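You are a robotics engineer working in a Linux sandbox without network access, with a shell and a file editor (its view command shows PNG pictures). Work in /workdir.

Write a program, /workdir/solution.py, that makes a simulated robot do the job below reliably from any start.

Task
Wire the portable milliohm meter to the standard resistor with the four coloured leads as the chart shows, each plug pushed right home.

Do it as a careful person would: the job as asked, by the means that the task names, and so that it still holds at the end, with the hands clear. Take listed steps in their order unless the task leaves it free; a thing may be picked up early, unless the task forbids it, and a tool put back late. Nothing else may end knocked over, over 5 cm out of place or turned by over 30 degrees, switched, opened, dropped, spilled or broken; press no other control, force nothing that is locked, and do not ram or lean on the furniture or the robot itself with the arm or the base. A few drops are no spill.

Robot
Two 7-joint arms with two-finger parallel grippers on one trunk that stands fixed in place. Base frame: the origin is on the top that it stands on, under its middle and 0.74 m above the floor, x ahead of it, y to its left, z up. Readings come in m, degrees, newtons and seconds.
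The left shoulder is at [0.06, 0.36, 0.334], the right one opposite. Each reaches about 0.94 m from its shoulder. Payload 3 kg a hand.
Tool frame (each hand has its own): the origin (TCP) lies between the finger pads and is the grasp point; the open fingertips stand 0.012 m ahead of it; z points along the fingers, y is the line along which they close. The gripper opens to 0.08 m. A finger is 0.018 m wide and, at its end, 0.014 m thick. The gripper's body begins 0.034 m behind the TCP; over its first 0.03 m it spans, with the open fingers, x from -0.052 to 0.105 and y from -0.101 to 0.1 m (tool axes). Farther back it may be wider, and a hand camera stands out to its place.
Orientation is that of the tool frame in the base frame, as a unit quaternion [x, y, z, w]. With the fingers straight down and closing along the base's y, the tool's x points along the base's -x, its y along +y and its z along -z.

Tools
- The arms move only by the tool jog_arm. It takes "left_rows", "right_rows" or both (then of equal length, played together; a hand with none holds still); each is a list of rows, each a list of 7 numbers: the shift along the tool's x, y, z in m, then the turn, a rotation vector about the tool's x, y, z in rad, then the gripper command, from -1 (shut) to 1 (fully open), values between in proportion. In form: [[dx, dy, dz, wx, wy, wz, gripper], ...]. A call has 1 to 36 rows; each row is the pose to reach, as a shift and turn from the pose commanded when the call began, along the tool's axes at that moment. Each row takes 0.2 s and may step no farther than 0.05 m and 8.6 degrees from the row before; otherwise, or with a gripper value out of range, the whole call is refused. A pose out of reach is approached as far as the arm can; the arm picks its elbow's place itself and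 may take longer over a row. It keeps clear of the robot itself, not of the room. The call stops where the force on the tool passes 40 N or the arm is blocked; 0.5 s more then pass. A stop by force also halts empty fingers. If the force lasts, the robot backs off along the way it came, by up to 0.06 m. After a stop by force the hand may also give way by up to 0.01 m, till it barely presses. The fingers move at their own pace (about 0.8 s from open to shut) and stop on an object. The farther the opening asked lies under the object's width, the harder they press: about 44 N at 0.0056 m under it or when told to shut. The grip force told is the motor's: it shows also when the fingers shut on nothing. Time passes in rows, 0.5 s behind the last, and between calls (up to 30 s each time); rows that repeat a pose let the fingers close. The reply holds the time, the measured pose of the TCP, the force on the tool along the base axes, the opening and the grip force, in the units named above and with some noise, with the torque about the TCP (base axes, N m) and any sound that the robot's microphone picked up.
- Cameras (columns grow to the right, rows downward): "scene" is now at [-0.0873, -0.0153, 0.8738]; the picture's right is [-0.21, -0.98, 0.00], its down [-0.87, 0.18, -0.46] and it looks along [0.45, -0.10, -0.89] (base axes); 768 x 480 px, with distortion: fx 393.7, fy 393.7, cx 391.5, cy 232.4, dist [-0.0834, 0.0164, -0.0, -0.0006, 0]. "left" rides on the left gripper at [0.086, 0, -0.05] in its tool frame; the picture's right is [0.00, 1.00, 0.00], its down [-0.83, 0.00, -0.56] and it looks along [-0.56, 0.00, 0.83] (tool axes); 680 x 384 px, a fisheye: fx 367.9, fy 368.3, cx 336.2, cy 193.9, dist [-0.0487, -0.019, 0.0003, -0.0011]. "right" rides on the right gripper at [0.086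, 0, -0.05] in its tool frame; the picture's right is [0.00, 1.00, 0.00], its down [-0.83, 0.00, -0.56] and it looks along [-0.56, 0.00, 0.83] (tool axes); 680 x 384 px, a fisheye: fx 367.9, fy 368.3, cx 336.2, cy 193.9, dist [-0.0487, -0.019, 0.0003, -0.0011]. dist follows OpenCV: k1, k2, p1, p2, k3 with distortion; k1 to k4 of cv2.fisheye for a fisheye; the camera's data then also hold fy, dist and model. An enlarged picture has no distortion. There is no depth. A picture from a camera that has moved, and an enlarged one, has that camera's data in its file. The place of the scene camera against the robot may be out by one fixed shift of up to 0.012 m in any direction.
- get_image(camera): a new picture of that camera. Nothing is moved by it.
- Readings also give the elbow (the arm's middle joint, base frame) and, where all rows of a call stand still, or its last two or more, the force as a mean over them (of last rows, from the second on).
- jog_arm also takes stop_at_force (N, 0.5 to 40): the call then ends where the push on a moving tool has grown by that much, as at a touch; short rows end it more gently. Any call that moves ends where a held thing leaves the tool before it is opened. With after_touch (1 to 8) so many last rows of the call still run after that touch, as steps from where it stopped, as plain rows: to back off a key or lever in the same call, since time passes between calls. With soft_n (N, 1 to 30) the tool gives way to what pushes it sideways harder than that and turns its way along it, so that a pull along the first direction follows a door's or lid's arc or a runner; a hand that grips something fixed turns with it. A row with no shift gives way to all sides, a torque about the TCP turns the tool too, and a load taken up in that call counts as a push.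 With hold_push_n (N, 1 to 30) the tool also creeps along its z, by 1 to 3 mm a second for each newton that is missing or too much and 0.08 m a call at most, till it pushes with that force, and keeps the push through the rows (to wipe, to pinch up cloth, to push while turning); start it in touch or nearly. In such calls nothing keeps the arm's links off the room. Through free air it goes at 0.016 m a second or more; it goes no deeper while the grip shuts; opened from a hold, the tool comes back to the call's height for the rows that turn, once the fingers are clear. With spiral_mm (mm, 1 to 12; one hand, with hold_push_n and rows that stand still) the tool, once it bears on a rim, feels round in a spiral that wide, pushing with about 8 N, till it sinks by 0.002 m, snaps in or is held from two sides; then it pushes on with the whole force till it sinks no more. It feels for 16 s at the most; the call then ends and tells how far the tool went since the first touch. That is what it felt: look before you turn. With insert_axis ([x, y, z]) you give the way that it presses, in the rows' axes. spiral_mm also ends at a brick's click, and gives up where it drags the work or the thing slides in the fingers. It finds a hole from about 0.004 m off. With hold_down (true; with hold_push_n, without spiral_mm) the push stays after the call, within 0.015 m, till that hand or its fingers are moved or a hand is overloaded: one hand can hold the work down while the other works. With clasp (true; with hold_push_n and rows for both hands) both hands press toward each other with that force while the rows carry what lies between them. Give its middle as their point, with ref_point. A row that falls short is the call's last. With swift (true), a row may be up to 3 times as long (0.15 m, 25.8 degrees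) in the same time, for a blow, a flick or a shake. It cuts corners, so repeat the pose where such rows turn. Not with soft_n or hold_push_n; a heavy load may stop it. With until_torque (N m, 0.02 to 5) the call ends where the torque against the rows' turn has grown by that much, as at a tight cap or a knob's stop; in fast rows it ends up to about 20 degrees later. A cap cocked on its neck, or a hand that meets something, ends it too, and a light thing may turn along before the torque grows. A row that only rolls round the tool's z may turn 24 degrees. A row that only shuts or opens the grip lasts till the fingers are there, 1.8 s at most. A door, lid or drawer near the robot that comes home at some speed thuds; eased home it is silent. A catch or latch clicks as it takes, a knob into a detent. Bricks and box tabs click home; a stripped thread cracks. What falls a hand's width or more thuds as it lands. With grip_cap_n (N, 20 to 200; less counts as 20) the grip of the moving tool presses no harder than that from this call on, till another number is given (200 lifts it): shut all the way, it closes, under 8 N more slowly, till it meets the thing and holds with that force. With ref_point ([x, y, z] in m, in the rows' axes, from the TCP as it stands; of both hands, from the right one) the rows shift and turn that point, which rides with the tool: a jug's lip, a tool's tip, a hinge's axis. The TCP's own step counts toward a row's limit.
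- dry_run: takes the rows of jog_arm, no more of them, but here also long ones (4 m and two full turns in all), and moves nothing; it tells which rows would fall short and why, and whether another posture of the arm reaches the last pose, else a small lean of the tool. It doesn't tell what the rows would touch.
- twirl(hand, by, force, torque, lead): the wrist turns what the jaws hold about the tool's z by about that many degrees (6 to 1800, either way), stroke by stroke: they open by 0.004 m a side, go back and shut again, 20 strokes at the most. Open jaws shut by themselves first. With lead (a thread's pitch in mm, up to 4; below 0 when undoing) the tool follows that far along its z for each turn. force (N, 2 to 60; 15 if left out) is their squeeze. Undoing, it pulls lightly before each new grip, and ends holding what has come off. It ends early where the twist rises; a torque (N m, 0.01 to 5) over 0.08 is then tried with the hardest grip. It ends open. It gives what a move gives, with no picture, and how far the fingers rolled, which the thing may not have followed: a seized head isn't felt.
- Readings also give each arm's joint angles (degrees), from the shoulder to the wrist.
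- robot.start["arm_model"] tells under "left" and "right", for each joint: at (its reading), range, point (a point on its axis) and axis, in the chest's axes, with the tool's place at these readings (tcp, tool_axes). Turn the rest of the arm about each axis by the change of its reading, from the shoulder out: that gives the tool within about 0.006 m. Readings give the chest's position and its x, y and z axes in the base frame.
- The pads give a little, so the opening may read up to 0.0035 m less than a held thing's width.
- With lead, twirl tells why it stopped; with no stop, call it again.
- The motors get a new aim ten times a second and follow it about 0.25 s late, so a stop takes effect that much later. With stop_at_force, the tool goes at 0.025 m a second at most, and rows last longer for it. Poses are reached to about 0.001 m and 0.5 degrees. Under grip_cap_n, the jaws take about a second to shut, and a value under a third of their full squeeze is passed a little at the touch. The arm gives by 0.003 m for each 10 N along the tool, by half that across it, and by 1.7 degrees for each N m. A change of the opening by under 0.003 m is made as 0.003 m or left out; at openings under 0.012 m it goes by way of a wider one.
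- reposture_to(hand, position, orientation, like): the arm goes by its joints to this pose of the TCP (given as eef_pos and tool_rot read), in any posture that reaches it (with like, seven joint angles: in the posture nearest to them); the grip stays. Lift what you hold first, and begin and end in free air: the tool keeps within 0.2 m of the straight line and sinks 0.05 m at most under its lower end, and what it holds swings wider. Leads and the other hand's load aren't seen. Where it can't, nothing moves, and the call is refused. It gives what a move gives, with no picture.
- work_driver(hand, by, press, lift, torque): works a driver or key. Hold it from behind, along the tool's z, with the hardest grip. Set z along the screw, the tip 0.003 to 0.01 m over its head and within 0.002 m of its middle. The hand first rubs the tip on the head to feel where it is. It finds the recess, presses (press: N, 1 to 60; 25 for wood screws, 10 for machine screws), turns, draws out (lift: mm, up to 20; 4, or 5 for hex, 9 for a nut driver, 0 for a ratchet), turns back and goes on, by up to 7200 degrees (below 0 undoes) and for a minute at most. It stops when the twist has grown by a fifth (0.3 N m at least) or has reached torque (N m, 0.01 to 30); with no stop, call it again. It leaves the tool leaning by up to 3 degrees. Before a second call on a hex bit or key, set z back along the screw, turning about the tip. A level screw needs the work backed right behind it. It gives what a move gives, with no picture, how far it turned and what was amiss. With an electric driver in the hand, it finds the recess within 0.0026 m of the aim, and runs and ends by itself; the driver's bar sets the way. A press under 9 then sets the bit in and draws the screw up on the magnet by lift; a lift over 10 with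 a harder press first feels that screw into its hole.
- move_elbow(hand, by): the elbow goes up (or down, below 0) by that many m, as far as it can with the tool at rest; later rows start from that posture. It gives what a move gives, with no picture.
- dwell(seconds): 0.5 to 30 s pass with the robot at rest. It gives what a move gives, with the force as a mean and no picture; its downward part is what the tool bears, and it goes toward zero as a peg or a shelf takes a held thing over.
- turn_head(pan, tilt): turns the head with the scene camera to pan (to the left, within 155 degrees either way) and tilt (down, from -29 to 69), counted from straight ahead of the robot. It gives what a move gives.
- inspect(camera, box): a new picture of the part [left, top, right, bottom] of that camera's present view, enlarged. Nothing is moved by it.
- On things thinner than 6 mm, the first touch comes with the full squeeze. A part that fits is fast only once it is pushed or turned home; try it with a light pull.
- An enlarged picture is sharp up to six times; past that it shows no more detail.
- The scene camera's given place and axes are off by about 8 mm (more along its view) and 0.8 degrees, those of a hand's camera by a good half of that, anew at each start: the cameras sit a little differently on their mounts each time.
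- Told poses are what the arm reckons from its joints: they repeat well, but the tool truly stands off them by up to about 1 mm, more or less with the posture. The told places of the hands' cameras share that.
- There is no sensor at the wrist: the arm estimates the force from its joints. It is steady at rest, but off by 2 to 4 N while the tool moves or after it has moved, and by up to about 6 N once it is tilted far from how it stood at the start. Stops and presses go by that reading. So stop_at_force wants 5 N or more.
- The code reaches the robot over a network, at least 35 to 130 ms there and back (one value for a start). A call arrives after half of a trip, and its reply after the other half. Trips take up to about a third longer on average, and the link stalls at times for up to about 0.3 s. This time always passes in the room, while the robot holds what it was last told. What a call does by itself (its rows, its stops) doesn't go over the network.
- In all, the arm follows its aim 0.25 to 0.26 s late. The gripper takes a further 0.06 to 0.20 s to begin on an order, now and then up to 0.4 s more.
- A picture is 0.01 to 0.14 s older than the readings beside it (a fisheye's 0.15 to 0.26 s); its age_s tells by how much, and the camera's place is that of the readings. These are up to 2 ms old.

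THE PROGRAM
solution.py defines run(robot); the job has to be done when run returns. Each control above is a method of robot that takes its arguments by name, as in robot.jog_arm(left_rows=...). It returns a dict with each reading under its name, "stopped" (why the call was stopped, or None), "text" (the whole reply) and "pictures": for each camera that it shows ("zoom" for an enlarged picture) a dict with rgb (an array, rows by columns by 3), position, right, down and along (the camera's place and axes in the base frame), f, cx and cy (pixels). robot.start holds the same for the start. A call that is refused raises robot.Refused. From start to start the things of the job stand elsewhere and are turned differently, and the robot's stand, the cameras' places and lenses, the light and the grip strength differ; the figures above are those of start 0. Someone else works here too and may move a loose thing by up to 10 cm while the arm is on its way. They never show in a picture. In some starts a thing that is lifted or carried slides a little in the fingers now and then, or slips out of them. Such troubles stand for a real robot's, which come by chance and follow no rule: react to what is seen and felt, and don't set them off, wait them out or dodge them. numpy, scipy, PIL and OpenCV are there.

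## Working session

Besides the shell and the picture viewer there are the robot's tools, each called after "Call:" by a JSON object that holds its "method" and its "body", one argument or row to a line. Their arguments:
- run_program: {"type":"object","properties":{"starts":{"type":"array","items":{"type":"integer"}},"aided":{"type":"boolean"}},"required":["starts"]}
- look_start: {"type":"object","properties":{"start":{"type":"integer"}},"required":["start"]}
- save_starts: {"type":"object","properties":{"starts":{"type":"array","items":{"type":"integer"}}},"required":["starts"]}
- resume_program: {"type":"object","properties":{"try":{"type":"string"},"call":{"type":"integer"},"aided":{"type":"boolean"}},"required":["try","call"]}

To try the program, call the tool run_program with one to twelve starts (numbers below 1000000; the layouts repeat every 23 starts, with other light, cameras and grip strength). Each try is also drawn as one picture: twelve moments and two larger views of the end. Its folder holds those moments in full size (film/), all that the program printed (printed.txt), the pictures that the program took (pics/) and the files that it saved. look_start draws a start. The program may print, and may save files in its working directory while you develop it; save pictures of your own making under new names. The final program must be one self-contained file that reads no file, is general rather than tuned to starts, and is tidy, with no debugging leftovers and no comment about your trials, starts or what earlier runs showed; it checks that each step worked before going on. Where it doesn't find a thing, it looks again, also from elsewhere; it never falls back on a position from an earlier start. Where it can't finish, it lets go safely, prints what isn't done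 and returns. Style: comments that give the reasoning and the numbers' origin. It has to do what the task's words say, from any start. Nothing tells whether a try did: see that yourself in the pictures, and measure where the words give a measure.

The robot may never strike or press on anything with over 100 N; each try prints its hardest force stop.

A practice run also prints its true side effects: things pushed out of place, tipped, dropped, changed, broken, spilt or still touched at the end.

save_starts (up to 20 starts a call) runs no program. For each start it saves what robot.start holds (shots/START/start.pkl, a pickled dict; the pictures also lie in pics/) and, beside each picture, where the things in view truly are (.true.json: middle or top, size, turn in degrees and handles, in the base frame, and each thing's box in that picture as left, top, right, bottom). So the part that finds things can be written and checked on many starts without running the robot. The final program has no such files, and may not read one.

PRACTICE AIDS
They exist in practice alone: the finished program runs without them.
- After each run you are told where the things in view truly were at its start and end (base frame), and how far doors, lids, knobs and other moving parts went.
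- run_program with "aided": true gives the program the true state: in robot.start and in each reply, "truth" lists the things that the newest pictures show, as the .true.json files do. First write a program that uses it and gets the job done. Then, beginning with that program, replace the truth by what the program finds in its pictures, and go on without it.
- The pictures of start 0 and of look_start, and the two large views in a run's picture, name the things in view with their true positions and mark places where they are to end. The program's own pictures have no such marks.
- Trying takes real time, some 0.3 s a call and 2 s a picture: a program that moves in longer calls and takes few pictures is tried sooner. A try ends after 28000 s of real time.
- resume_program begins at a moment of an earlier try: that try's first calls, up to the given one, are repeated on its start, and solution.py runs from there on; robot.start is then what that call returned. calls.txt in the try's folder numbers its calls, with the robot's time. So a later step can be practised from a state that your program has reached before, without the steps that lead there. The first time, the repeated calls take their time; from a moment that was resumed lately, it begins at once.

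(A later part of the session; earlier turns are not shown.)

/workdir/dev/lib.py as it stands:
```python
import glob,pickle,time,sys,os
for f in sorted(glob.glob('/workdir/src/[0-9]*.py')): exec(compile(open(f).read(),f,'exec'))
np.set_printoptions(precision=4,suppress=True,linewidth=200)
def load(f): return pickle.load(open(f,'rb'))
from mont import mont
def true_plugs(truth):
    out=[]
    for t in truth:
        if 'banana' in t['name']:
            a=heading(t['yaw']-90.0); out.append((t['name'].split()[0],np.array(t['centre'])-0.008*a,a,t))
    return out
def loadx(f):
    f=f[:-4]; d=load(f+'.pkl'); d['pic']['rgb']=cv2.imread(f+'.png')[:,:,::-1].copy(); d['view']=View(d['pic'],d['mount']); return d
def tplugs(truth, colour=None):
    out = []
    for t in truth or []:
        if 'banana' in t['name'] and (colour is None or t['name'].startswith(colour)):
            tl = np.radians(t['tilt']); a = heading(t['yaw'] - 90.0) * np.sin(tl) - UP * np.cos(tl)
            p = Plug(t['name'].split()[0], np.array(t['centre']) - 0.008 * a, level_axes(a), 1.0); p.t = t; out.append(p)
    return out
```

```bash
cd /workdir; grep -n "===== red C1" -A52 runs/012_start4/printed.txt | cut -c1-230
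```

```text
495:===== red C1 left
496-#310 plug_in/jog_ t=457.7 w=679 l 15  [0.2244, 0.0457, 0.2358] F [0.7, -1.8, -0.2] w 0.011 q [48, -22, 5, 158, 34, 55, -124] 
497-#311 plug_in/jog_ t=461.1 w=693 l 14  [0.3579, -0.2191, 0.2092] F [0.2, -1.9, -0.1] w 0.011 q [46, 45, 8, 74, 31, 93, -134] 
498-#312 plug_in/jog_ t=462.1 w=697 l 2  [0.358, -0.2191, 0.1644] F [1.2, -3.1, -0.5] w 0.011 q [48, 48, 6, 74, 31, 90, -136] 
499-#313 post_watcher/repo t=464.1 w=704 r 0  [0.3483, -0.5102, 0.2714] F [-2.3, 1.5, -4.5] w 0.08 q [-58, 24, 3, 129, 44, 129, 20] 
500-#314 post_watcher/jog_ t=465.1 w=708 r 2  [0.3475, -0.5113, 0.1901] F [-0.4, 2.0, 0.5] w 0.08 q [-57, 36, 2, 124, 41, 123, 14] 
501-#315 take_aim/insp t=465.1 w=709 x315_left_take_aim
502-      T [0.282, 0.017, 0.075] -179 0 | [0.348, -0.219, 0.145] 0 1
503-#316 take_aim/insp t=465.1 w=710 x316_right_take_aim
504-      T [0.282, 0.017, 0.075] -179 0 | [0.348, -0.219, 0.145] 0 1
505-SOCKET {'C1': array([-1. , -0.7])} {}
506-#317 take_aim/insp t=465.1 w=711 x317_right_take_aim
507-      T [0.282, 0.017, 0.075] -179 0 | [0.348, -0.219, 0.145] 0 1
508-SEEN 47.13218140600514 47.63218140600514 0.4836224317550659 [1.3615 0.     0.5352]
509-#318 plug_in/jog_ t=467.1 w=717 l 5  [0.3576, -0.2198, 0.115] F [0.3, -2.0, -1.1] w 0.011 q [48, 52, 7, 74, 31, 86, -138] 
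510-#319 plug_in/jog_ t=469.2 w=726 l 8 {'stop_at_force': 6.0} [0.3577, -0.2196, 0.106] F [0.0, -1.2, 3.4] w 0.011 q [47, 54, 7, 73, 31, 86, -138] 
511-LEFT [ 0.3009  0.2523 10.9769]
512-#320 plug_in/jog_ t=471.4 w=733 l 7 {'stop_at_force': 12.0} [0.3579, -0.22, 0.0993] F [0.6, -1.9, 0.0] w 0.011 q [47, 55, 8, 72, 30, 86, -138] ["stopped in row 7 (left hand): the force on the tool changed by as much as was ask
513-LEFT 2 [ 0.5009 -0.1477  4.2769]
514-#321 press/jog_ t=473.1 w=739 l 6 {'hold_push_n': 30} [0.3581, -0.2201, 0.0965] F [-3.2, 7.0, 29.9] w 0.011 q [47, 56, 8, 72, 30, 87, -138] 
515-#322 press/jog_ t=474.9 w=743 l 6 {'hold_push_n': 30} [0.3582, -0.2202, 0.0965] F [-3.1, 6.6, 29.8] w 0.011 q [47, 56, 8, 72, 30, 87, -138] 
516-#323 press/jog_ t=475.7 w=745 l 1  [0.358, -0.2201, 0.0965] F [-1.6, 3.4, 18.3] w 0.011 q [47, 55, 8, 72, 30, 86, -138] 
517-LEFT push [ 0.6009 -0.2477  1.4769]
518-NO SNAP
519-#324 plug_in/jog_ t=477.7 w=751 l 2  [0.358, -0.2197, 0.0967] F [1.3, -0.5, -1.0] w 0.02 q [47, 55, 8, 72, 30, 86, -138] 
520-#325 plug_in/jog_ t=478.7 w=754 l 1  [0.3555, -0.2201, 0.0911] F [1.3, -1.7, 1.5] w 0.02 q [50, 50, 6, 80, 28, 77, -138] 
521-#326 plug_in/jog_ t=480.1 w=759 l 2  [0.3554, -0.2197, 0.0901] F [0.4, -0.5, 2.0] w 0.0115 q [50, 50, 6, 80, 28, 77, -138] 
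522-#327 press/jog_ t=481.8 w=766 l 6 {'hold_push_n': 30} [0.3557, -0.22, 0.0898] F [-5.1, 9.9, 30.0] w 0.0115 q [49, 51, 7, 79, 28, 78, -138] 
523-#328 press/jog_ t=482.6 w=770 l 1  [0.3555, -0.22, 0.0898] F [-2.3, 5.2, 16.4] w 0.0115 q [49, 50, 7, 79, 27, 77, -138] 
524-LEFT push [-1.8991 -0.1477 -5.2231]
525-NO SNAP
526-#329 plug_in/jog_ t=484.2 w=776 l 2  [0.3556, -0.2195, 0.0899] F [1.4, -0.4, 0.6] w 0.0193 q [49, 50, 7, 80, 27, 77, -138] 
527-#330 plug_in/jog_ t=485.4 w=780 l 3  [0.3553, -0.2204, 0.0926] F [1.2, 0.2, -0.3] w 0.0193 q [49, 50, 7, 79, 27, 77, -138] 
528-#331 plug_in/jog_ t=486.6 w=784 l 2  [0.3552, -0.2202, 0.0926] F [0.4, -0.1, 0.5] w 0.0113 q [49, 50, 7, 80, 27, 77, -138] 
529-#332 press/jog_ t=488.4 w=788 l 6 {'hold_push_n': 30} [0.3557, -0.2204, 0.0924] F [-5.4, 10.2, 29.9] w 0.0113 q [49, 51, 7, 78, 27, 78, -138] 
530-#333 press/jog_ t=489.1 w=790 l 1  [0.3554, -0.2201, 0.0924] F [-3.6, 7.2, 18.5] w 0.0113 q [49, 50, 7, 80, 27, 77, -138] 
531-LEFT push [-1.9991 -0.2477 -2.6231]
532-NO SNAP
533-#334 plug_in/jog_ t=490.8 w=795 l 2  [0.3556, -0.2199, 0.0921] F [0.7, 0.6, -0.7] w 0.02 q [49, 50, 7, 80, 27, 77, -138] 
534-#335 plug_in/jog_ t=491.9 w=799 l 3  [0.3556, -0.2201, 0.0911] F [1.3, 0.4, 0.3] w 0.02 q [49, 50, 7, 80, 27, 77, -138] 
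535-#336 plug_in/jog_ t=493.1 w=804 l 2  [0.3555, -0.2199, 0.0913] F [1.4, -0.2, 1.1] w 0.0115 q [49, 50, 7, 80, 27, 76, -138] 
536-#337 let_go/jog_ t=494.3 w=808 l 2  [0.3555, -0.22, 0.0906] F [2.2, 1.7, 0.1] w 0.0212 q [49, 50, 7, 80, 27, 76, -138] 
537-#338 let_go/jog_ t=495.9 w=812 l 5  [0.3812, -0.2197, 0.2714] F [1.7, -1.8, -0.4] w 0.0214 q [46, 40, 8, 70, 26, 95, -130] 
538-#339 plug_in/insp t=495.9 w=813 x339_right_plug_in
539-      T [0.282, 0.017, 0.075] -179 0 | [0.347, -0.22, 0.077] 0 1
540-#340 plug_in/jog_ t=497.2 w=813 r 3  [0.3479, -0.5102, 0.2713] F [-0.3, 2.6, -3.7] w 0.08 q [-57, 24, 2, 129, 44, 129, 20] 
541-#341 rest/repo t=499.2 w=815 r 0  [0.212, -0.6865, 0.3346] F [0.2, 2.1, -1.3] w 0.08 q [-63, -20, -2, 137, 0, 83, 1] 
542-#342 check_kit/repo t=504.3 w=818 l 0  [0.3849, -0.1542, 0.2975] F [2.0, -1.9, -0.8] w 0.0214 q [20, 36, 37, 83, 15, 94, 54] 
543-#343 check_kit/insp t=504.3 w=819 x343_left_check_kit
544-      T [0.282, 0.017, 0.075] -179 0 | [0.347, -0.22, 0.077] 0 1
545-#344 check_kit/insp t=504.3 w=820 x344_left_check_kit
546-      T [0.282, 0.017, 0.075] -179 0 | [0.347, -0.22, 0.077] 0 1
547-#345 rest/repo t=508.4 w=822 l 0  [0.213, 0.686, 0.334] F [1.4, -1.3, -0.1] w 0.0214 q [-61, -20, -3, 137, -1, 83, 1] 
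```

```bash
cd /workdir; python3 dev/mont.py /tmp/m.png 3 0.6 runs/012_start0/x149_right_take_aim.png runs/012_start0/x166_left_plug_in.png runs/012_start0/x170_right_check_kit.png runs/012_start4/x315_left_take_aim.png runs/012_start4/x339_right_plug_in.png runs/012_start4/x344_left_check_kit.png; cat dev/mont.py
```

```text
import sys,cv2,numpy as np
def mont(files,out,cols=2,scale=1.0,labels=None):
    ims=[cv2.imread(f) if isinstance(f,str) else f for f in files]
    ims=[cv2.resize(i,None,fx=scale,fy=scale,interpolation=cv2.INTER_AREA if scale<1 else cv2.INTER_CUBIC) for i in ims]
    h=max(i.shape[0] for i in ims);w=max(i.shape[1] for i in ims)
    rows=(len(ims)+cols-1)//cols
    M=np.zeros((rows*h,cols*w,3),np.uint8)
    for k,i in enumerate(ims):
        r,c=divmod(k,cols)
        M[r*h:r*h+i.shape[0],c*w:c*w+i.shape[1]]=i
        l=labels[k] if labels else (files[k][-40:] if isinstance(files[k],str) else str(k))
        cv2.putText(M,l,(c*w+3,r*h+14),0,0.45,(0,255,255),1)
    cv2.imwrite(out,M)
if __name__=='__main__':
    mont(sys.argv[4:],sys.argv[1],int(sys.argv[2]),float(sys.argv[3]))
```

View /tmp/m.png

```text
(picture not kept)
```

```bash
cd /workdir; f=$(for s in 4 0 6; do ls runs/012_start$s/*take_aim.png | awk 'NR%3==0' | tail -8; done); python3 dev/mont.py /tmp/m.png 8 0.3 $f; echo $f | wc -w
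```

```text
24
```

View /tmp/m.png

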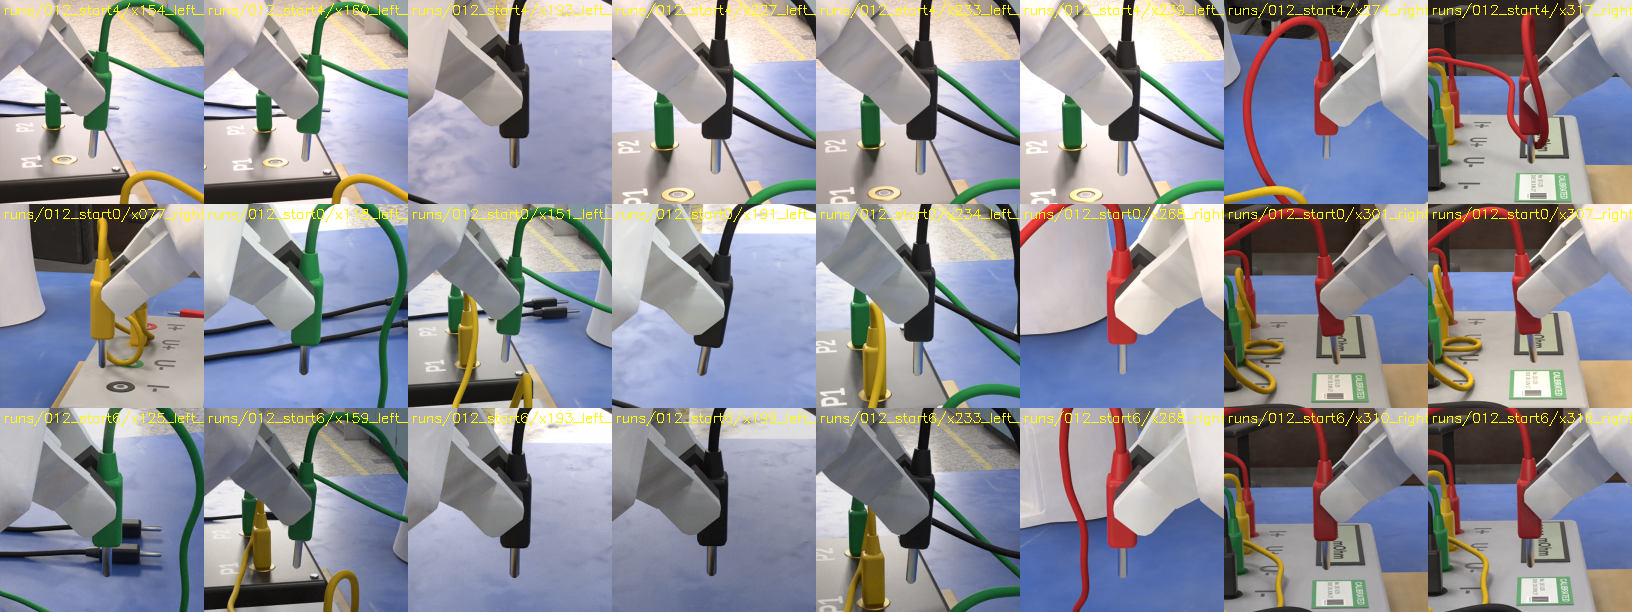

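```bash
cd /workdir; grep -c "NO SNAP" runs/0{08,09,10,11,12}*/printed.txt | grep -v ":0"; python3 - <<'E'
import json,glob
for s in (0,6,10,13):
    f=glob.glob(f'shots/{s}/pics/*scene*.true.json')[0]
    d=json.load(open(f)); d=d if isinstance(d,list) else d.get('things',d)
    for t in d:
        if 'lead' in t['name'] or (s==0): print(s,{k:v for k,v in t.items() if k!='box'})
E
cat dev/t9.py; python3 dev/mont.py /tmp/m.png 3 0.7 runs/012_start{0,4,6,9,13,10}/film/11*.png
```

```text
runs/011_start0/printed.txt:1
runs/011_start13/printed.txt:1
runs/011_start6/printed.txt:1
runs/012_start0/printed.txt:1
runs/012_start4/printed.txt:3
0 {'name': 'yellow test lead', 'centre': [0.48, 0.479, 0.003], 'corners': [[0.55, 0.461, 0.002], [0.515, 0.533, 0.003], [0.439, 0.5, 0.002], [0.407, 0.412, 0.006]], 'top_z': 0.006}
0 {'name': 'yellow banana plug', 'centre': [0.392, 0.461, 0.006], 'size': [0.012, 0.012, 0.046], 'yaw': -111.0, 'tilt': 90, 'foot_top_z': [0.0, 0.012]}
0 {'name': 'yellow banana plug', 'centre': [0.378, 0.423, 0.006], 'size': [0.012, 0.012, 0.046], 'yaw': -111.0, 'tilt': 90, 'foot_top_z': [0.0, 0.012]}
0 {'name': 'red test lead', 'centre': [0.447, 0.361, 0.003], 'corners': [[0.551, 0.345, 0.002], [0.55, 0.386, 0.002], [0.33, 0.365, 0.006], [0.326, 0.325, 0.006]], 'top_z': 0.006}
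0 {'name': 'red banana plug', 'centre': [0.299, 0.368, 0.006], 'size': [0.012, 0.012, 0.046], 'yaw': -96.0, 'tilt': 90, 'foot_top_z': [0.0, 0.012]}
0 {'name': 'red banana plug', 'centre': [0.295, 0.328, 0.006], 'size': [0.012, 0.012, 0.046], 'yaw': -96.0, 'tilt': 90, 'foot_top_z': [0.0, 0.012]}
0 {'name': 'black test lead', 'centre': [0.298, -0.448, 0.003], 'corners': [[0.41, -0.455, 0.002], [0.405, -0.427, 0.002], [0.174, -0.437, 0.006], [0.177, -0.477, 0.006]], 'top_z': 0.006}
0 {'name': 'black banana plug', 'centre': [0.143, -0.44, 0.006], 'size': [0.012, 0.012, 0.046], 'yaw': -86.0, 'tilt': 90, 'foot_top_z': [0.0, 0.012]}
0 {'name': 'black banana plug', 'centre': [0.146, -0.48, 0.006], 'size': [0.012, 0.012, 0.046], 'yaw': -86.0, 'tilt': 90, 'foot_top_z': [0.0, 0.012]}
0 {'name': 'green test lead', 'centre': [0.267, -0.596, 0.003], 'corners': [[0.372, -0.622, 0.002], [0.159, -0.534, 0.006], [0.145, -0.571, 0.006], [0.366, -0.649, 0.002]], 'top_z': 0.006}
0 {'name': 'green banana plug', 'centre': [0.131, -0.523, 0.006], 'size': [0.012, 0.012, 0.046], 'yaw': -111.0, 'tilt': 90, 'foot_top_z': [0.0, 0.012]}
0 {'name': 'green banana plug', 'centre': [0.116, -0.56, 0.006], 'size': [0.012, 0.012, 0.046], 'yaw': -111.0, 'tilt': 90, 'foot_top_z': [0.0, 0.012]}
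0 {'name': 'wiring chart', 'centre': [0.639, 0.0, 0.133], 'size': [0.42, 0.193, 0.265], 'yaw': -90.0, 'tilt': 0, 'foot_top_z': [0.0, 0.265]}
0 {'name': 'portable milliohm meter', 'centre': [0.317, 0.05, 0.04], 'size': [0.21, 0.14, 0.056], 'yaw': -90.0, 'tilt': 0, 'foot_top_z': [0.012, 0.068]}
0 {'name': 'notebook', 'centre': [0.635, 0.405, 0.007], 'size': [0.155, 0.21, 0.013], 'yaw': 2.0, 'tilt': 0, 'foot_top_z': [0.0, 0.013]}
0 {'name': 'four-wire kit board', 'centre': [0.372, -0.04, 0.006], 'size': [0.44, 0.32, 0.012], 'yaw': -90.0, 'tilt': 0, 'foot_top_z': [0.0, 0.012]}
6 {'name': 'yellow test lead', 'centre': [0.471, 0.398, 0.003], 'corners': [[0.554, 0.386, 0.002], [0.488, 0.481, 0.002], [0.363, 0.391, 0.006], [0.463, 0.325, 0.006]], 'top_z': 0.007}
6 {'name': 'red test lead', 'centre': [0.349, 0.325, 0.003], 'corners': [[0.457, 0.329, 0.002], [0.221, 0.346, 0.006], [0.237, 0.309, 0.006], [0.46, 0.299, 0.002]], 'top_z': 0.006}
6 {'name': 'black test lead', 'centre': [0.377, -0.518, 0.003], 'corners': [[0.485, -0.53, 0.002], [0.263, -0.469, 0.006], [0.253, -0.508, 0.006], [0.482, -0.557, 0.002]], 'top_z': 0.006}
6 {'name': 'green test lead', 'centre': [0.536, -0.583, 0.003], 'corners': [[0.648, -0.591, 0.002], [0.643, -0.564, 0.002], [0.413, -0.569, 0.006], [0.415, -0.608, 0.006]], 'top_z': 0.006}
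10 {'name': 'yellow test lead', 'centre': [0.4, 0.477, 0.003], 'corners': [[0.5, 0.459, 0.002], [0.28, 0.514, 0.006], [0.285, 0.474, 0.006], [0.493, 0.422, 0.002]], 'top_z': 0.006}
10 {'name': 'red test lead', 'centre': [0.42, 0.357, 0.003], 'corners': [[0.503, 0.344, 0.002], [0.469, 0.418, 0.002], [0.306, 0.373, 0.006], [0.327, 0.339, 0.006]], 'top_z': 0.006}
10 {'name': 'black test lead', 'centre': [0.339, -0.354, 0.003], 'corners': [[0.438, -0.302, 0.002], [0.419, -0.281, 0.002], [0.228, -0.409, 0.006], [0.251, -0.442, 0.006]], 'top_z': 0.006}
10 {'name': 'green test lead', 'centre': [0.264, -0.486, 0.003], 'corners': [[0.376, -0.479, 0.002], [0.135, -0.47, 0.006], [0.154, -0.506, 0.006], [0.372, -0.503, 0.002]], 'top_z': 0.006}
13 {'name': 'yellow test lead', 'centre': [0.324, 0.391, 0.003], 'corners': [[0.432, 0.402, 0.002], [0.214, 0.422, 0.006], [0.196, 0.387, 0.006], [0.429, 0.367, 0.002]], 'top_z': 0.006}
13 {'name': 'red test lead', 'centre': [0.45, 0.352, 0.003], 'corners': [[0.552, 0.346, 0.002], [0.546, 0.384, 0.002], [0.344, 0.352, 0.006], [0.329, 0.315, 0.006]], 'top_z': 0.006}
13 {'name': 'black test lead', 'centre': [0.492, -0.541, 0.003], 'corners': [[0.59, -0.596, 0.002], [0.398, -0.454, 0.006], [0.384, -0.49, 0.006], [0.574, -0.615, 0.002]], 'top_z': 0.007}
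13 {'name': 'green test lead', 'centre': [0.463, -0.564, 0.004], 'corners': [[0.572, -0.567, 0.006], [0.345, -0.523, 0.006], [0.339, -0.562, 0.006], [0.57, -0.595, 0.009]], 'top_z': 0.009}
from lib import *
import json,types
for s in range(23):
    T=[]
    for c in ('scene','left','right'):
        for t in json.load(open(f'/workdir/shots/{s}/pics/000_{c}.true.json'))['things']:
            if not any(u['name']==t['name'] and u['centre']==t['centre'] for u in T): T.append(t)
    b=[t['centre'][:2] for t in T if 'kit board' in t['name']]
    if not b: print(s,'no board'); continue
    m=np.array([b[0][0]-0.055,b[0][1]+0.09,0])
    job=Job(types.SimpleNamespace(start=load(f'/workdir/shots/{s}/start.pkl')))
    job.bench=Bench({'meter':m,'resistor':m+[0,-0.21,0]})
    P=tplugs(T); t0=time.time()
    out=[]
    for c in CHART:
        o=job.grasp_options(P,c)
        out.append(f"{c[0]}:{len(o)} "+(f"{o[0][0]:.1f} {o[0][2].side[0]} {o[0][3]} {o[0][4]:.0f}" if o else 'NONE' if any(p.colour==c for p in P) else '-'))
    print(s,m[:2],' | '.join(out),'%.1f'%(time.time()-t0))
    if s in (0,4,5,10):
        for n in SOCKETS:
            for w in job.arms:
                p=job.watch_post(w,job.bench.socket(n)+0.085*UP); print('    ',n,w.side,p,'%.3f %.3f'%(w.stretch(p),job.bench.clearance(p,0.02)))
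```

View /tmp/m.png

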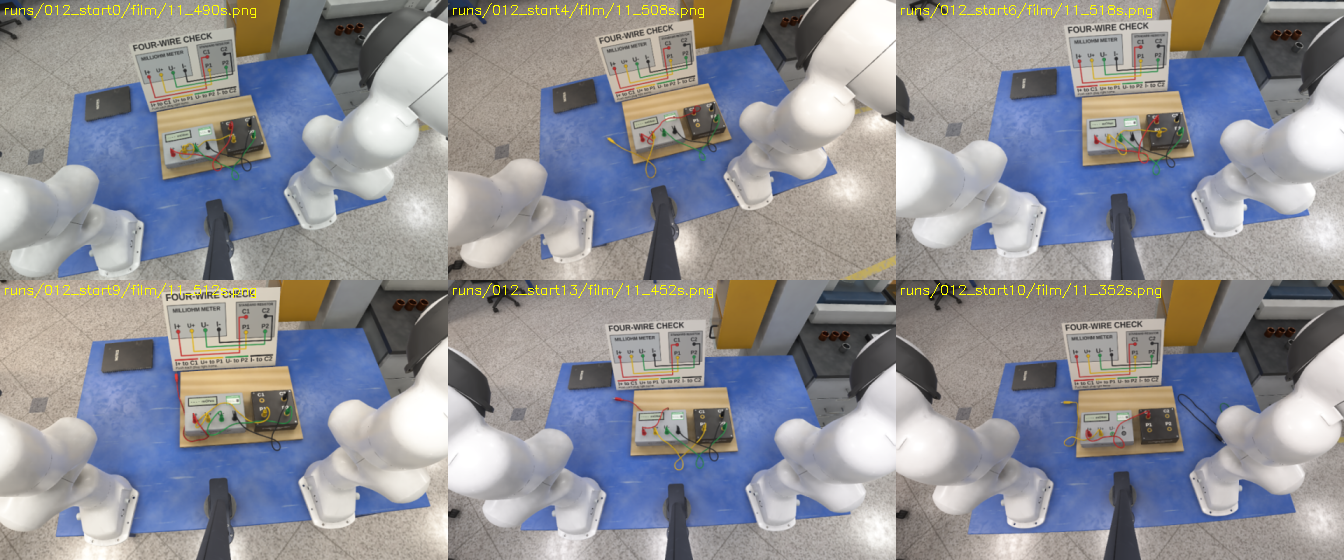

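```bash
cd /workdir; grep -n "===== red C1" -A60 runs/012_start10/printed.txt | cut -c1-210 | tail -32; grep -n "===== yellow U+" -A66 runs/012_start10/printed.txt | head -68 | grep -v "insp" | uniq -f1 | cut -c1-200
```

```text
370-#234 plug_in/jog_ t=327.6 w=410 l 2  [0.3066, -0.1198, 0.1646] F [-1.4, -0.7, -0.3] w 0.0112 q [63, 29, -13, 106, 40, 84, -150] 
371-#235 take_aim/insp t=327.6 w=411 x235_left_take_aim
372-      T [0.232, 0.117, 0.075] -180 0 | [0.297, -0.12, 0.145] -180 1
373-#236 take_aim/insp t=327.6 w=412 x236_right_take_aim
374-      T [0.232, 0.117, 0.075] -180 0 | [0.297, -0.12, 0.145] -180 1
375-SOCKET {'C1': array([ 0.3, -1.2])} {'C2': array([1.1, 0.7]), 'C1': array([1.2, 2.3])}
376-#237 take_aim/insp t=327.6 w=413 x237_right_take_aim
377-      T [0.232, 0.117, 0.075] -180 0 | [0.297, -0.12, 0.145] -180 1
378-SEEN 46.57557658161049 47.075576581610505 0.5451632142066956 [ 0.6984  0.     -0.701 ]
379-#238 plug_in/jog_ t=329.7 w=418 l 5  [0.3068, -0.1196, 0.1154] F [-0.7, 0.0, 0.2] w 0.0112 q [63, 34, -13, 105, 42, 80, -152] 
380-#239 plug_in/jog_ t=331.9 w=423 l 8 {'stop_at_force': 6.0} [0.3067, -0.1193, 0.1055] F [-1.0, -2.2, 4.3] w 0.0112 q [62, 36, -12, 105, 42, 80, -153] 
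381-LEFT [ 0.0581  0.0711 10.8459]
382-#240 plug_in/jog_ t=333.9 w=429 l 7 {'stop_at_force': 12.0} [0.3069, -0.1198, 0.0945] F [-1.3, -0.8, 14.2] w 0.0112 q [62, 37, -12, 104, 42, 80, -153] ['heard: snap']
383-LEFT 2 [ 0.2581 -0.4289 -0.1541]
384-#241 press/jog_ t=335.6 w=432 l 6 {'hold_push_n': 30} [0.3071, -0.1198, 0.0944] F [-4.5, 4.4, 30.9] w 0.0112 q [62, 37, -12, 104, 42, 80, -154] 
385-#242 press/jog_ t=336.4 w=434 l 1  [0.307, -0.1198, 0.0944] F [-1.3, -0.7, 14.0] w 0.0112 q [62, 37, -12, 104, 42, 80, -153] 
386-LEFT push [ 0.3581 -0.4289 -0.2541]
387-#243 let_go/jog_ t=338.0 w=436 l 2  [0.3069, -0.1198, 0.0943] F [-0.6, -1.2, 0.6] w 0.0222 q [62, 37, -12, 104, 42, 80, -153] 
388-#244 let_go/jog_ t=339.8 w=437 l 5  [0.3351, -0.1189, 0.2673] F [-0.1, -1.0, 0.1] w 0.0222 q [60, 24, -14, 98, 37, 95, -144] 
389-#245 plug_in/insp t=339.8 w=438 x245_right_plug_in
390-      T [0.232, 0.117, 0.075] -179 0 | [0.297, -0.12, 0.075] -180 0
391-#246 plug_in/jog_ t=341.1 w=438 r 3  [0.2965, -0.4105, 0.2715] F [0.9, 1.5, 1.3] w 0.0801 q [-55, 12, 3, 149, 44, 122, 14] 
392-#247 rest/repo t=342.9 w=440 r 0  [0.212, -0.6862, 0.3352] F [1.2, 0.9, -1.8] w 0.0801 q [-63, -20, -2, 137, 0, 83, 1] 
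393-#248 check_kit/repo t=348.0 w=443 l 0  [0.3339, -0.0547, 0.2977] F [-0.7, -0.7, -0.1] w 0.0222 q [24, 12, 22, 110, 26, 91, 39] 
394-#249 check_kit/insp t=348.0 w=444 x249_left_check_kit
395-      T [0.232, 0.117, 0.075] -179 0 | [0.297, -0.12, 0.075] -180 0
396-#250 check_kit/insp t=348.0 w=445 x250_left_check_kit
397-      T [0.232, 0.117, 0.075] -179 0 | [0.297, -0.12, 0.075] -180 0
398-#251 rest/repo t=351.6 w=447 l 0  [0.2115, 0.6858, 0.3347] F [-0.8, -0.2, -0.3] w 0.0222 q [-63, -20, -2, 137, -1, 83, 0] 
399-SEATED ['C1', 'I+', 'U+']
400-WALL 447 SIM 351.6
401-                                                                                                                                                                                                              
47:===== yellow U+ left
48-#37 plug_in/jog_ t=63.1 w=56 l 19  [0.5853, 0.3588, 0.3154] F [-1.1, -0.4, 0.0] w 0.0112 q [6, -3, -7, 125, 5, 57, -86] 
49-#38 plug_in/jog_ t=67.5 w=68 l 19  [0.2395, 0.0774, 0.2122] F [-1.9, -0.1, -0.1] w 0.0112 q [31, -14, 10, 154, 40, 68, -145] 
50-#39 plug_in/jog_ t=68.5 w=70 l 2  [0.2406, 0.0762, 0.1651] F [-1.2, -0.2, -0.5] w 0.0112 q [32, -6, 11, 155, 42, 60, -149] 
51-#40 post_watcher/repo t=71.3 w=74 r 0  [0.3327, -0.0965, 0.2786] F [-0.3, 0.2, 0.2] w 0.0801 q [-24, 3, 32, 155, 82, 102, 23] 
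52-#41 post_watcher/jog_ t=72.6 w=75 r 2  [0.3026, -0.1237, 0.1985] F [-0.2, 0.9, 1.6] w 0.0801 q [-30, 20, 33, 156, 72, 93, 11] 
54-      T [0.232, 0.072, 0.145] -160 1 | [0.384, 0.381, 0.009] -119 81
57-SOCKET {'U+': array([-0.3, -1.2])} {'U-': array([0.6, 0.7]), 'U+': array([0.5, 0.8]), 'I+': array([0.5, 1. ])}
59-      T [0.232, 0.072, 0.145] -160 1 | [0.384, 0.381, 0.009] -119 81
60-SEEN 39.89636846211131 31.396368462111305 0.37402448058128357 [ 0.6727 -0.      1.5831]
61-#45 plug_in/jog_ t=75.1 w=82 l 6  [0.2399, 0.072, 0.1171] F [-1.3, -0.3, 1.1] w 0.0112 q [34, 2, 15, 153, 30, 51, -155] 
62-#46 plug_in/jog_ t=77.0 w=86 l 9 {'stop_at_force': 6.0} [0.2402, 0.0717, 0.1117] F [-1.4, -0.2, 1.0] w 0.0112 q [34, 3, 15, 152, 30, 50, -155] ["stopped in row 7 (left hand): the force on the tool 
63-LEFT [ 0.5901 -0.3904 15.5967]
64-#47 plug_in/jog_ t=78.2 w=88 l 3  [0.2407, 0.0763, 0.1649] F [-1.5, -0.3, -1.3] w 0.0112 q [31, -6, 12, 154, 42, 61, -149] 
66-      T [0.232, 0.073, 0.145] -160 1 | [0.384, 0.381, 0.009] -119 82
68-      T [0.232, 0.073, 0.145] -160 1 | [0.384, 0.381, 0.009] -118 82
69-SOCKET {'U+': array([ 0.2, -1. ])} {'U-': array([0.5, 0.6]), 'U+': array([0.5, 0.7]), 'I+': array([0.4, 0.9])}
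71-      T [0.232, 0.073, 0.145] -160 1 | [0.384, 0.381, 0.009] -119 81
72-SEEN 31.396368462111305 31.896368462111305 0.37904030084609985 [-0.342   0.      0.0722]
73-#51 plug_in/jog_ t=80.5 w=94 l 6  [0.2396, 0.0738, 0.1165] F [-0.4, -1.3, 1.0] w 0.0112 q [33, 2, 15, 152, 30, 52, -155] 
74-#52 plug_in/jog_ t=82.1 w=97 l 8 {'stop_at_force': 6.0} [0.2401, 0.0736, 0.1117] F [-0.1, -0.9, 1.2] w 0.0112 q [33, 3, 15, 152, 30, 51, -156] ["stopped in row 5 (left hand): the force on the tool 
75-LEFT [ 0.5469  0.1696 16.0004]
76-#53 plug_in/jog_ t=83.3 w=99 l 3  [0.2393, 0.0761, 0.1649] F [-1.0, -0.1, -0.7] w 0.0112 q [30, -6, 12, 155, 42, 61, -149] 
78-      T [0.231, 0.072, 0.146] -160 1 | [0.384, 0.381, 0.009] -119 81
80-      T [0.231, 0.072, 0.146] -160 1 | [0.384, 0.381, 0.009] -118 82
81-SOCKET {'U+': array([-1.2, -1.5])} {'U-': array([0.5, 0.7]), 'U+': array([0.5, 0.7]), 'I+': array([0.4, 1. ])}
83-      T [0.231, 0.072, 0.146] -160 1 | [0.384, 0.381, 0.009] -119 81
84-SEEN 31.896368462111305 34.8963684621113 0.4493841826915741 [-0.604   0.     -0.4827]
85-#57 plug_in/jog_ t=85.5 w=105 l 6  [0.2409, 0.071, 0.1153] F [-1.1, 0.1, 1.2] w 0.0112 q [32, 4, 15, 150, 30, 54, -156] 
86-#58 plug_in/jog_ t=87.2 w=108 l 8 {'stop_at_force': 6.0} [0.241, 0.0709, 0.1114] F [-0.7, 0.0, 1.5] w 0.0112 q [32, 5, 15, 150, 30, 54, -157] ["stopped in row 5 (left hand): the force on the tool c
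87-LEFT [ 0.7894  0.0268 16.681 ]
88-#59 plug_in/jog_ t=88.4 w=110 l 3  [0.2409, 0.0761, 0.1651] F [-1.3, -1.3, -0.6] w 0.0112 q [29, -6, 13, 155, 42, 61, -149] 
90-      T [0.232, 0.072, 0.145] -160 1 | [0.384, 0.381, 0.009] -119 81
92-      T [0.232, 0.072, 0.145] -160 1 | [0.384, 0.381, 0.009] -118 82
93-SOCKET {'U+': array([-0.5, -1.5])} {'U+': array([0.6, 0.6]), 'U-': array([0.6, 0.5]), 'I+': array([0.5, 0.9])}
95-      T [0.232, 0.072, 0.145] -160 1 | [0.384, 0.381, 0.009] -119 81
96-SEEN 34.8963684621113 33.3963684621113 0.41934269666671753 [ 0.6519 -0.     -0.161 ]
97-#63 plug_in/jog_ t=90.6 w=116 l 6  [0.2388, 0.0719, 0.1165] F [-0.2, 0.0, 1.7] w 0.0112 q [32, 3, 16, 152, 30, 53, -156] 
98-#64 plug_in/jog_ t=92.3 w=120 l 8 {'stop_at_force': 6.0} [0.2393, 0.072, 0.1114] F [0.0, 0.1, 2.0] w 0.0112 q [32, 4, 16, 152, 30, 52, -156] ["stopped in row 6 (left hand): the force on the tool ch
99-LEFT [ 0.2171  0.0876 15.8396]
100-#65 plug_in/jog_ t=93.5 w=122 l 3  [0.2408, 0.0772, 0.1646] F [-1.1, -0.9, -0.9] w 0.0112 q [29, -6, 14, 154, 42, 61, -149] 
102-      T [0.232, 0.074, 0.145] -160 1 | [0.384, 0.381, 0.009] -119 81
104-      T [0.232, 0.074, 0.146] -160 1 | [0.384, 0.381, 0.009] -118 82
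105-SOCKET {'U+': array([-1.1, -1.5])} {'U-': array([0.5, 0.6]), 'U+': array([0.5, 0.8]), 'I+': array([0.4, 1. ])}
107-      T [0.232, 0.073, 0.146] -160 1 | [0.384, 0.381, 0.009] -119 81
108-SEEN 33.3963684621113 33.89636846211129 0.3947184681892395 [-0.7639  0.     -0.0877]
109-#69 plug_in/jog_ t=95.8 w=128 l 6  [0.2414, 0.0717, 0.1161] F [-1.1, 0.3, 1.4] w 0.0112 q [31, 4, 17, 151, 30, 53, -156] 
110-#70 plug_in/jog_ t=97.5 w=132 l 9 {'stop_at_force': 6.0} [0.2419, 0.0717, 0.1116] F [-0.8, -0.1, 1.8] w 0.0112 q [31, 5, 17, 151, 29, 53, -156] ["stopped in row 6 (left hand): the force on the too
111-LEFT [ 0.1873 -0.4428 16.8664]
112-SETBACK the yellow plug did not find socket U+
113-#71 recover/jog_ t=98.7 w=134 l 2  [0.2418, 0.0717, 0.1115] F [-1.0, 0.0, 1.4] w 0.0222 q [31, 5, 17, 151, 29, 53, -156] 
--
```

View /workdir/runs/012_start10/film.png

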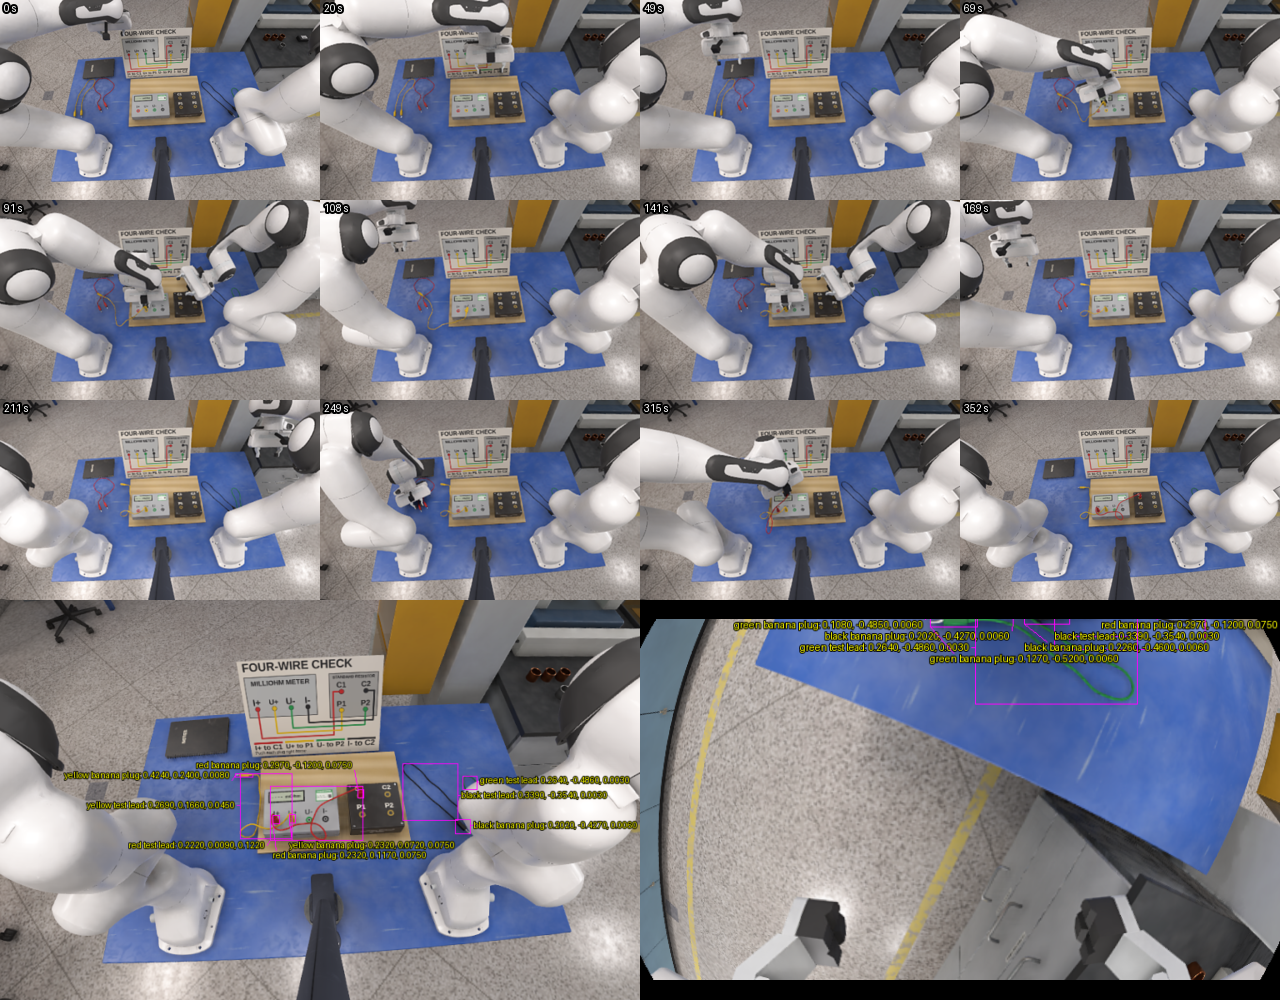

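```bash
cd /workdir; python3 dev/mont.py /tmp/m.png 3 0.7 runs/012_start10/x04{2,3,4}*.png; cat dev/t10.py
```

```text
from lib import *
ims=[];L=[]
for f in sorted(glob.glob(sys.argv[1]+'/x*measure_held.png')):
    d=loadx(f); side='left' if '_right_' in f else 'right'; st=d['state']
    p=np.array(st[side+'_eef_pos']); R=Rotation.from_quat(st[side+'_tool_rot']).as_matrix()
    T=min(tplugs(d['truth']),key=lambda q:np.linalg.norm(q.middle-p))
    th=np.radians(40); ax=np.array([np.sin(th),0,np.cos(th)]); held=Plug(T.colour,[0.0007,0,0.0165],np.column_stack([ax,[0,-1,0],np.cross(ax,[0,-1,0])]))
    g=turned_in_hand(held,5).out_of(p,R); v=d['view']
    s=fit_plug(v,g,R[:,1],0.008,25.0)
    lean=unit(-R[:,2]*[1,1,0])
    a=np.degrees(np.arcsin(s.axis@lean))
    print(f[-40:],T.colour,T.t['tilt'],'%.1f'%a,'%.2f'%s.score,((s.middle+0.008*s.axis-T.t['centre'])@np.c_[lean,UP]*1000).round(1))
    im=v.rgb[:,:,::-1].astype(np.uint8).copy()
    sd,fr=outline(s,v)
    for q in v.project(np.r_[s.middle+sd[:,0],s.middle+fr[:,0],[s.tip]]): cv2.circle(im,tuple(int(round(x)) for x in q),2,(255,0,255),-1)
    c=v.project(s.middle+0.006*s.axis).astype(int)
    im=cv2.copyMakeBorder(im,300,300,300,300,0)[c[1]+50:c[1]+550,c[0]+180:c[0]+420]
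    ims.append(im);L.append('%d %.1f'%(T.t['tilt'],a))
mont(ims,'/tmp/m.png',11,0.72,L)
```

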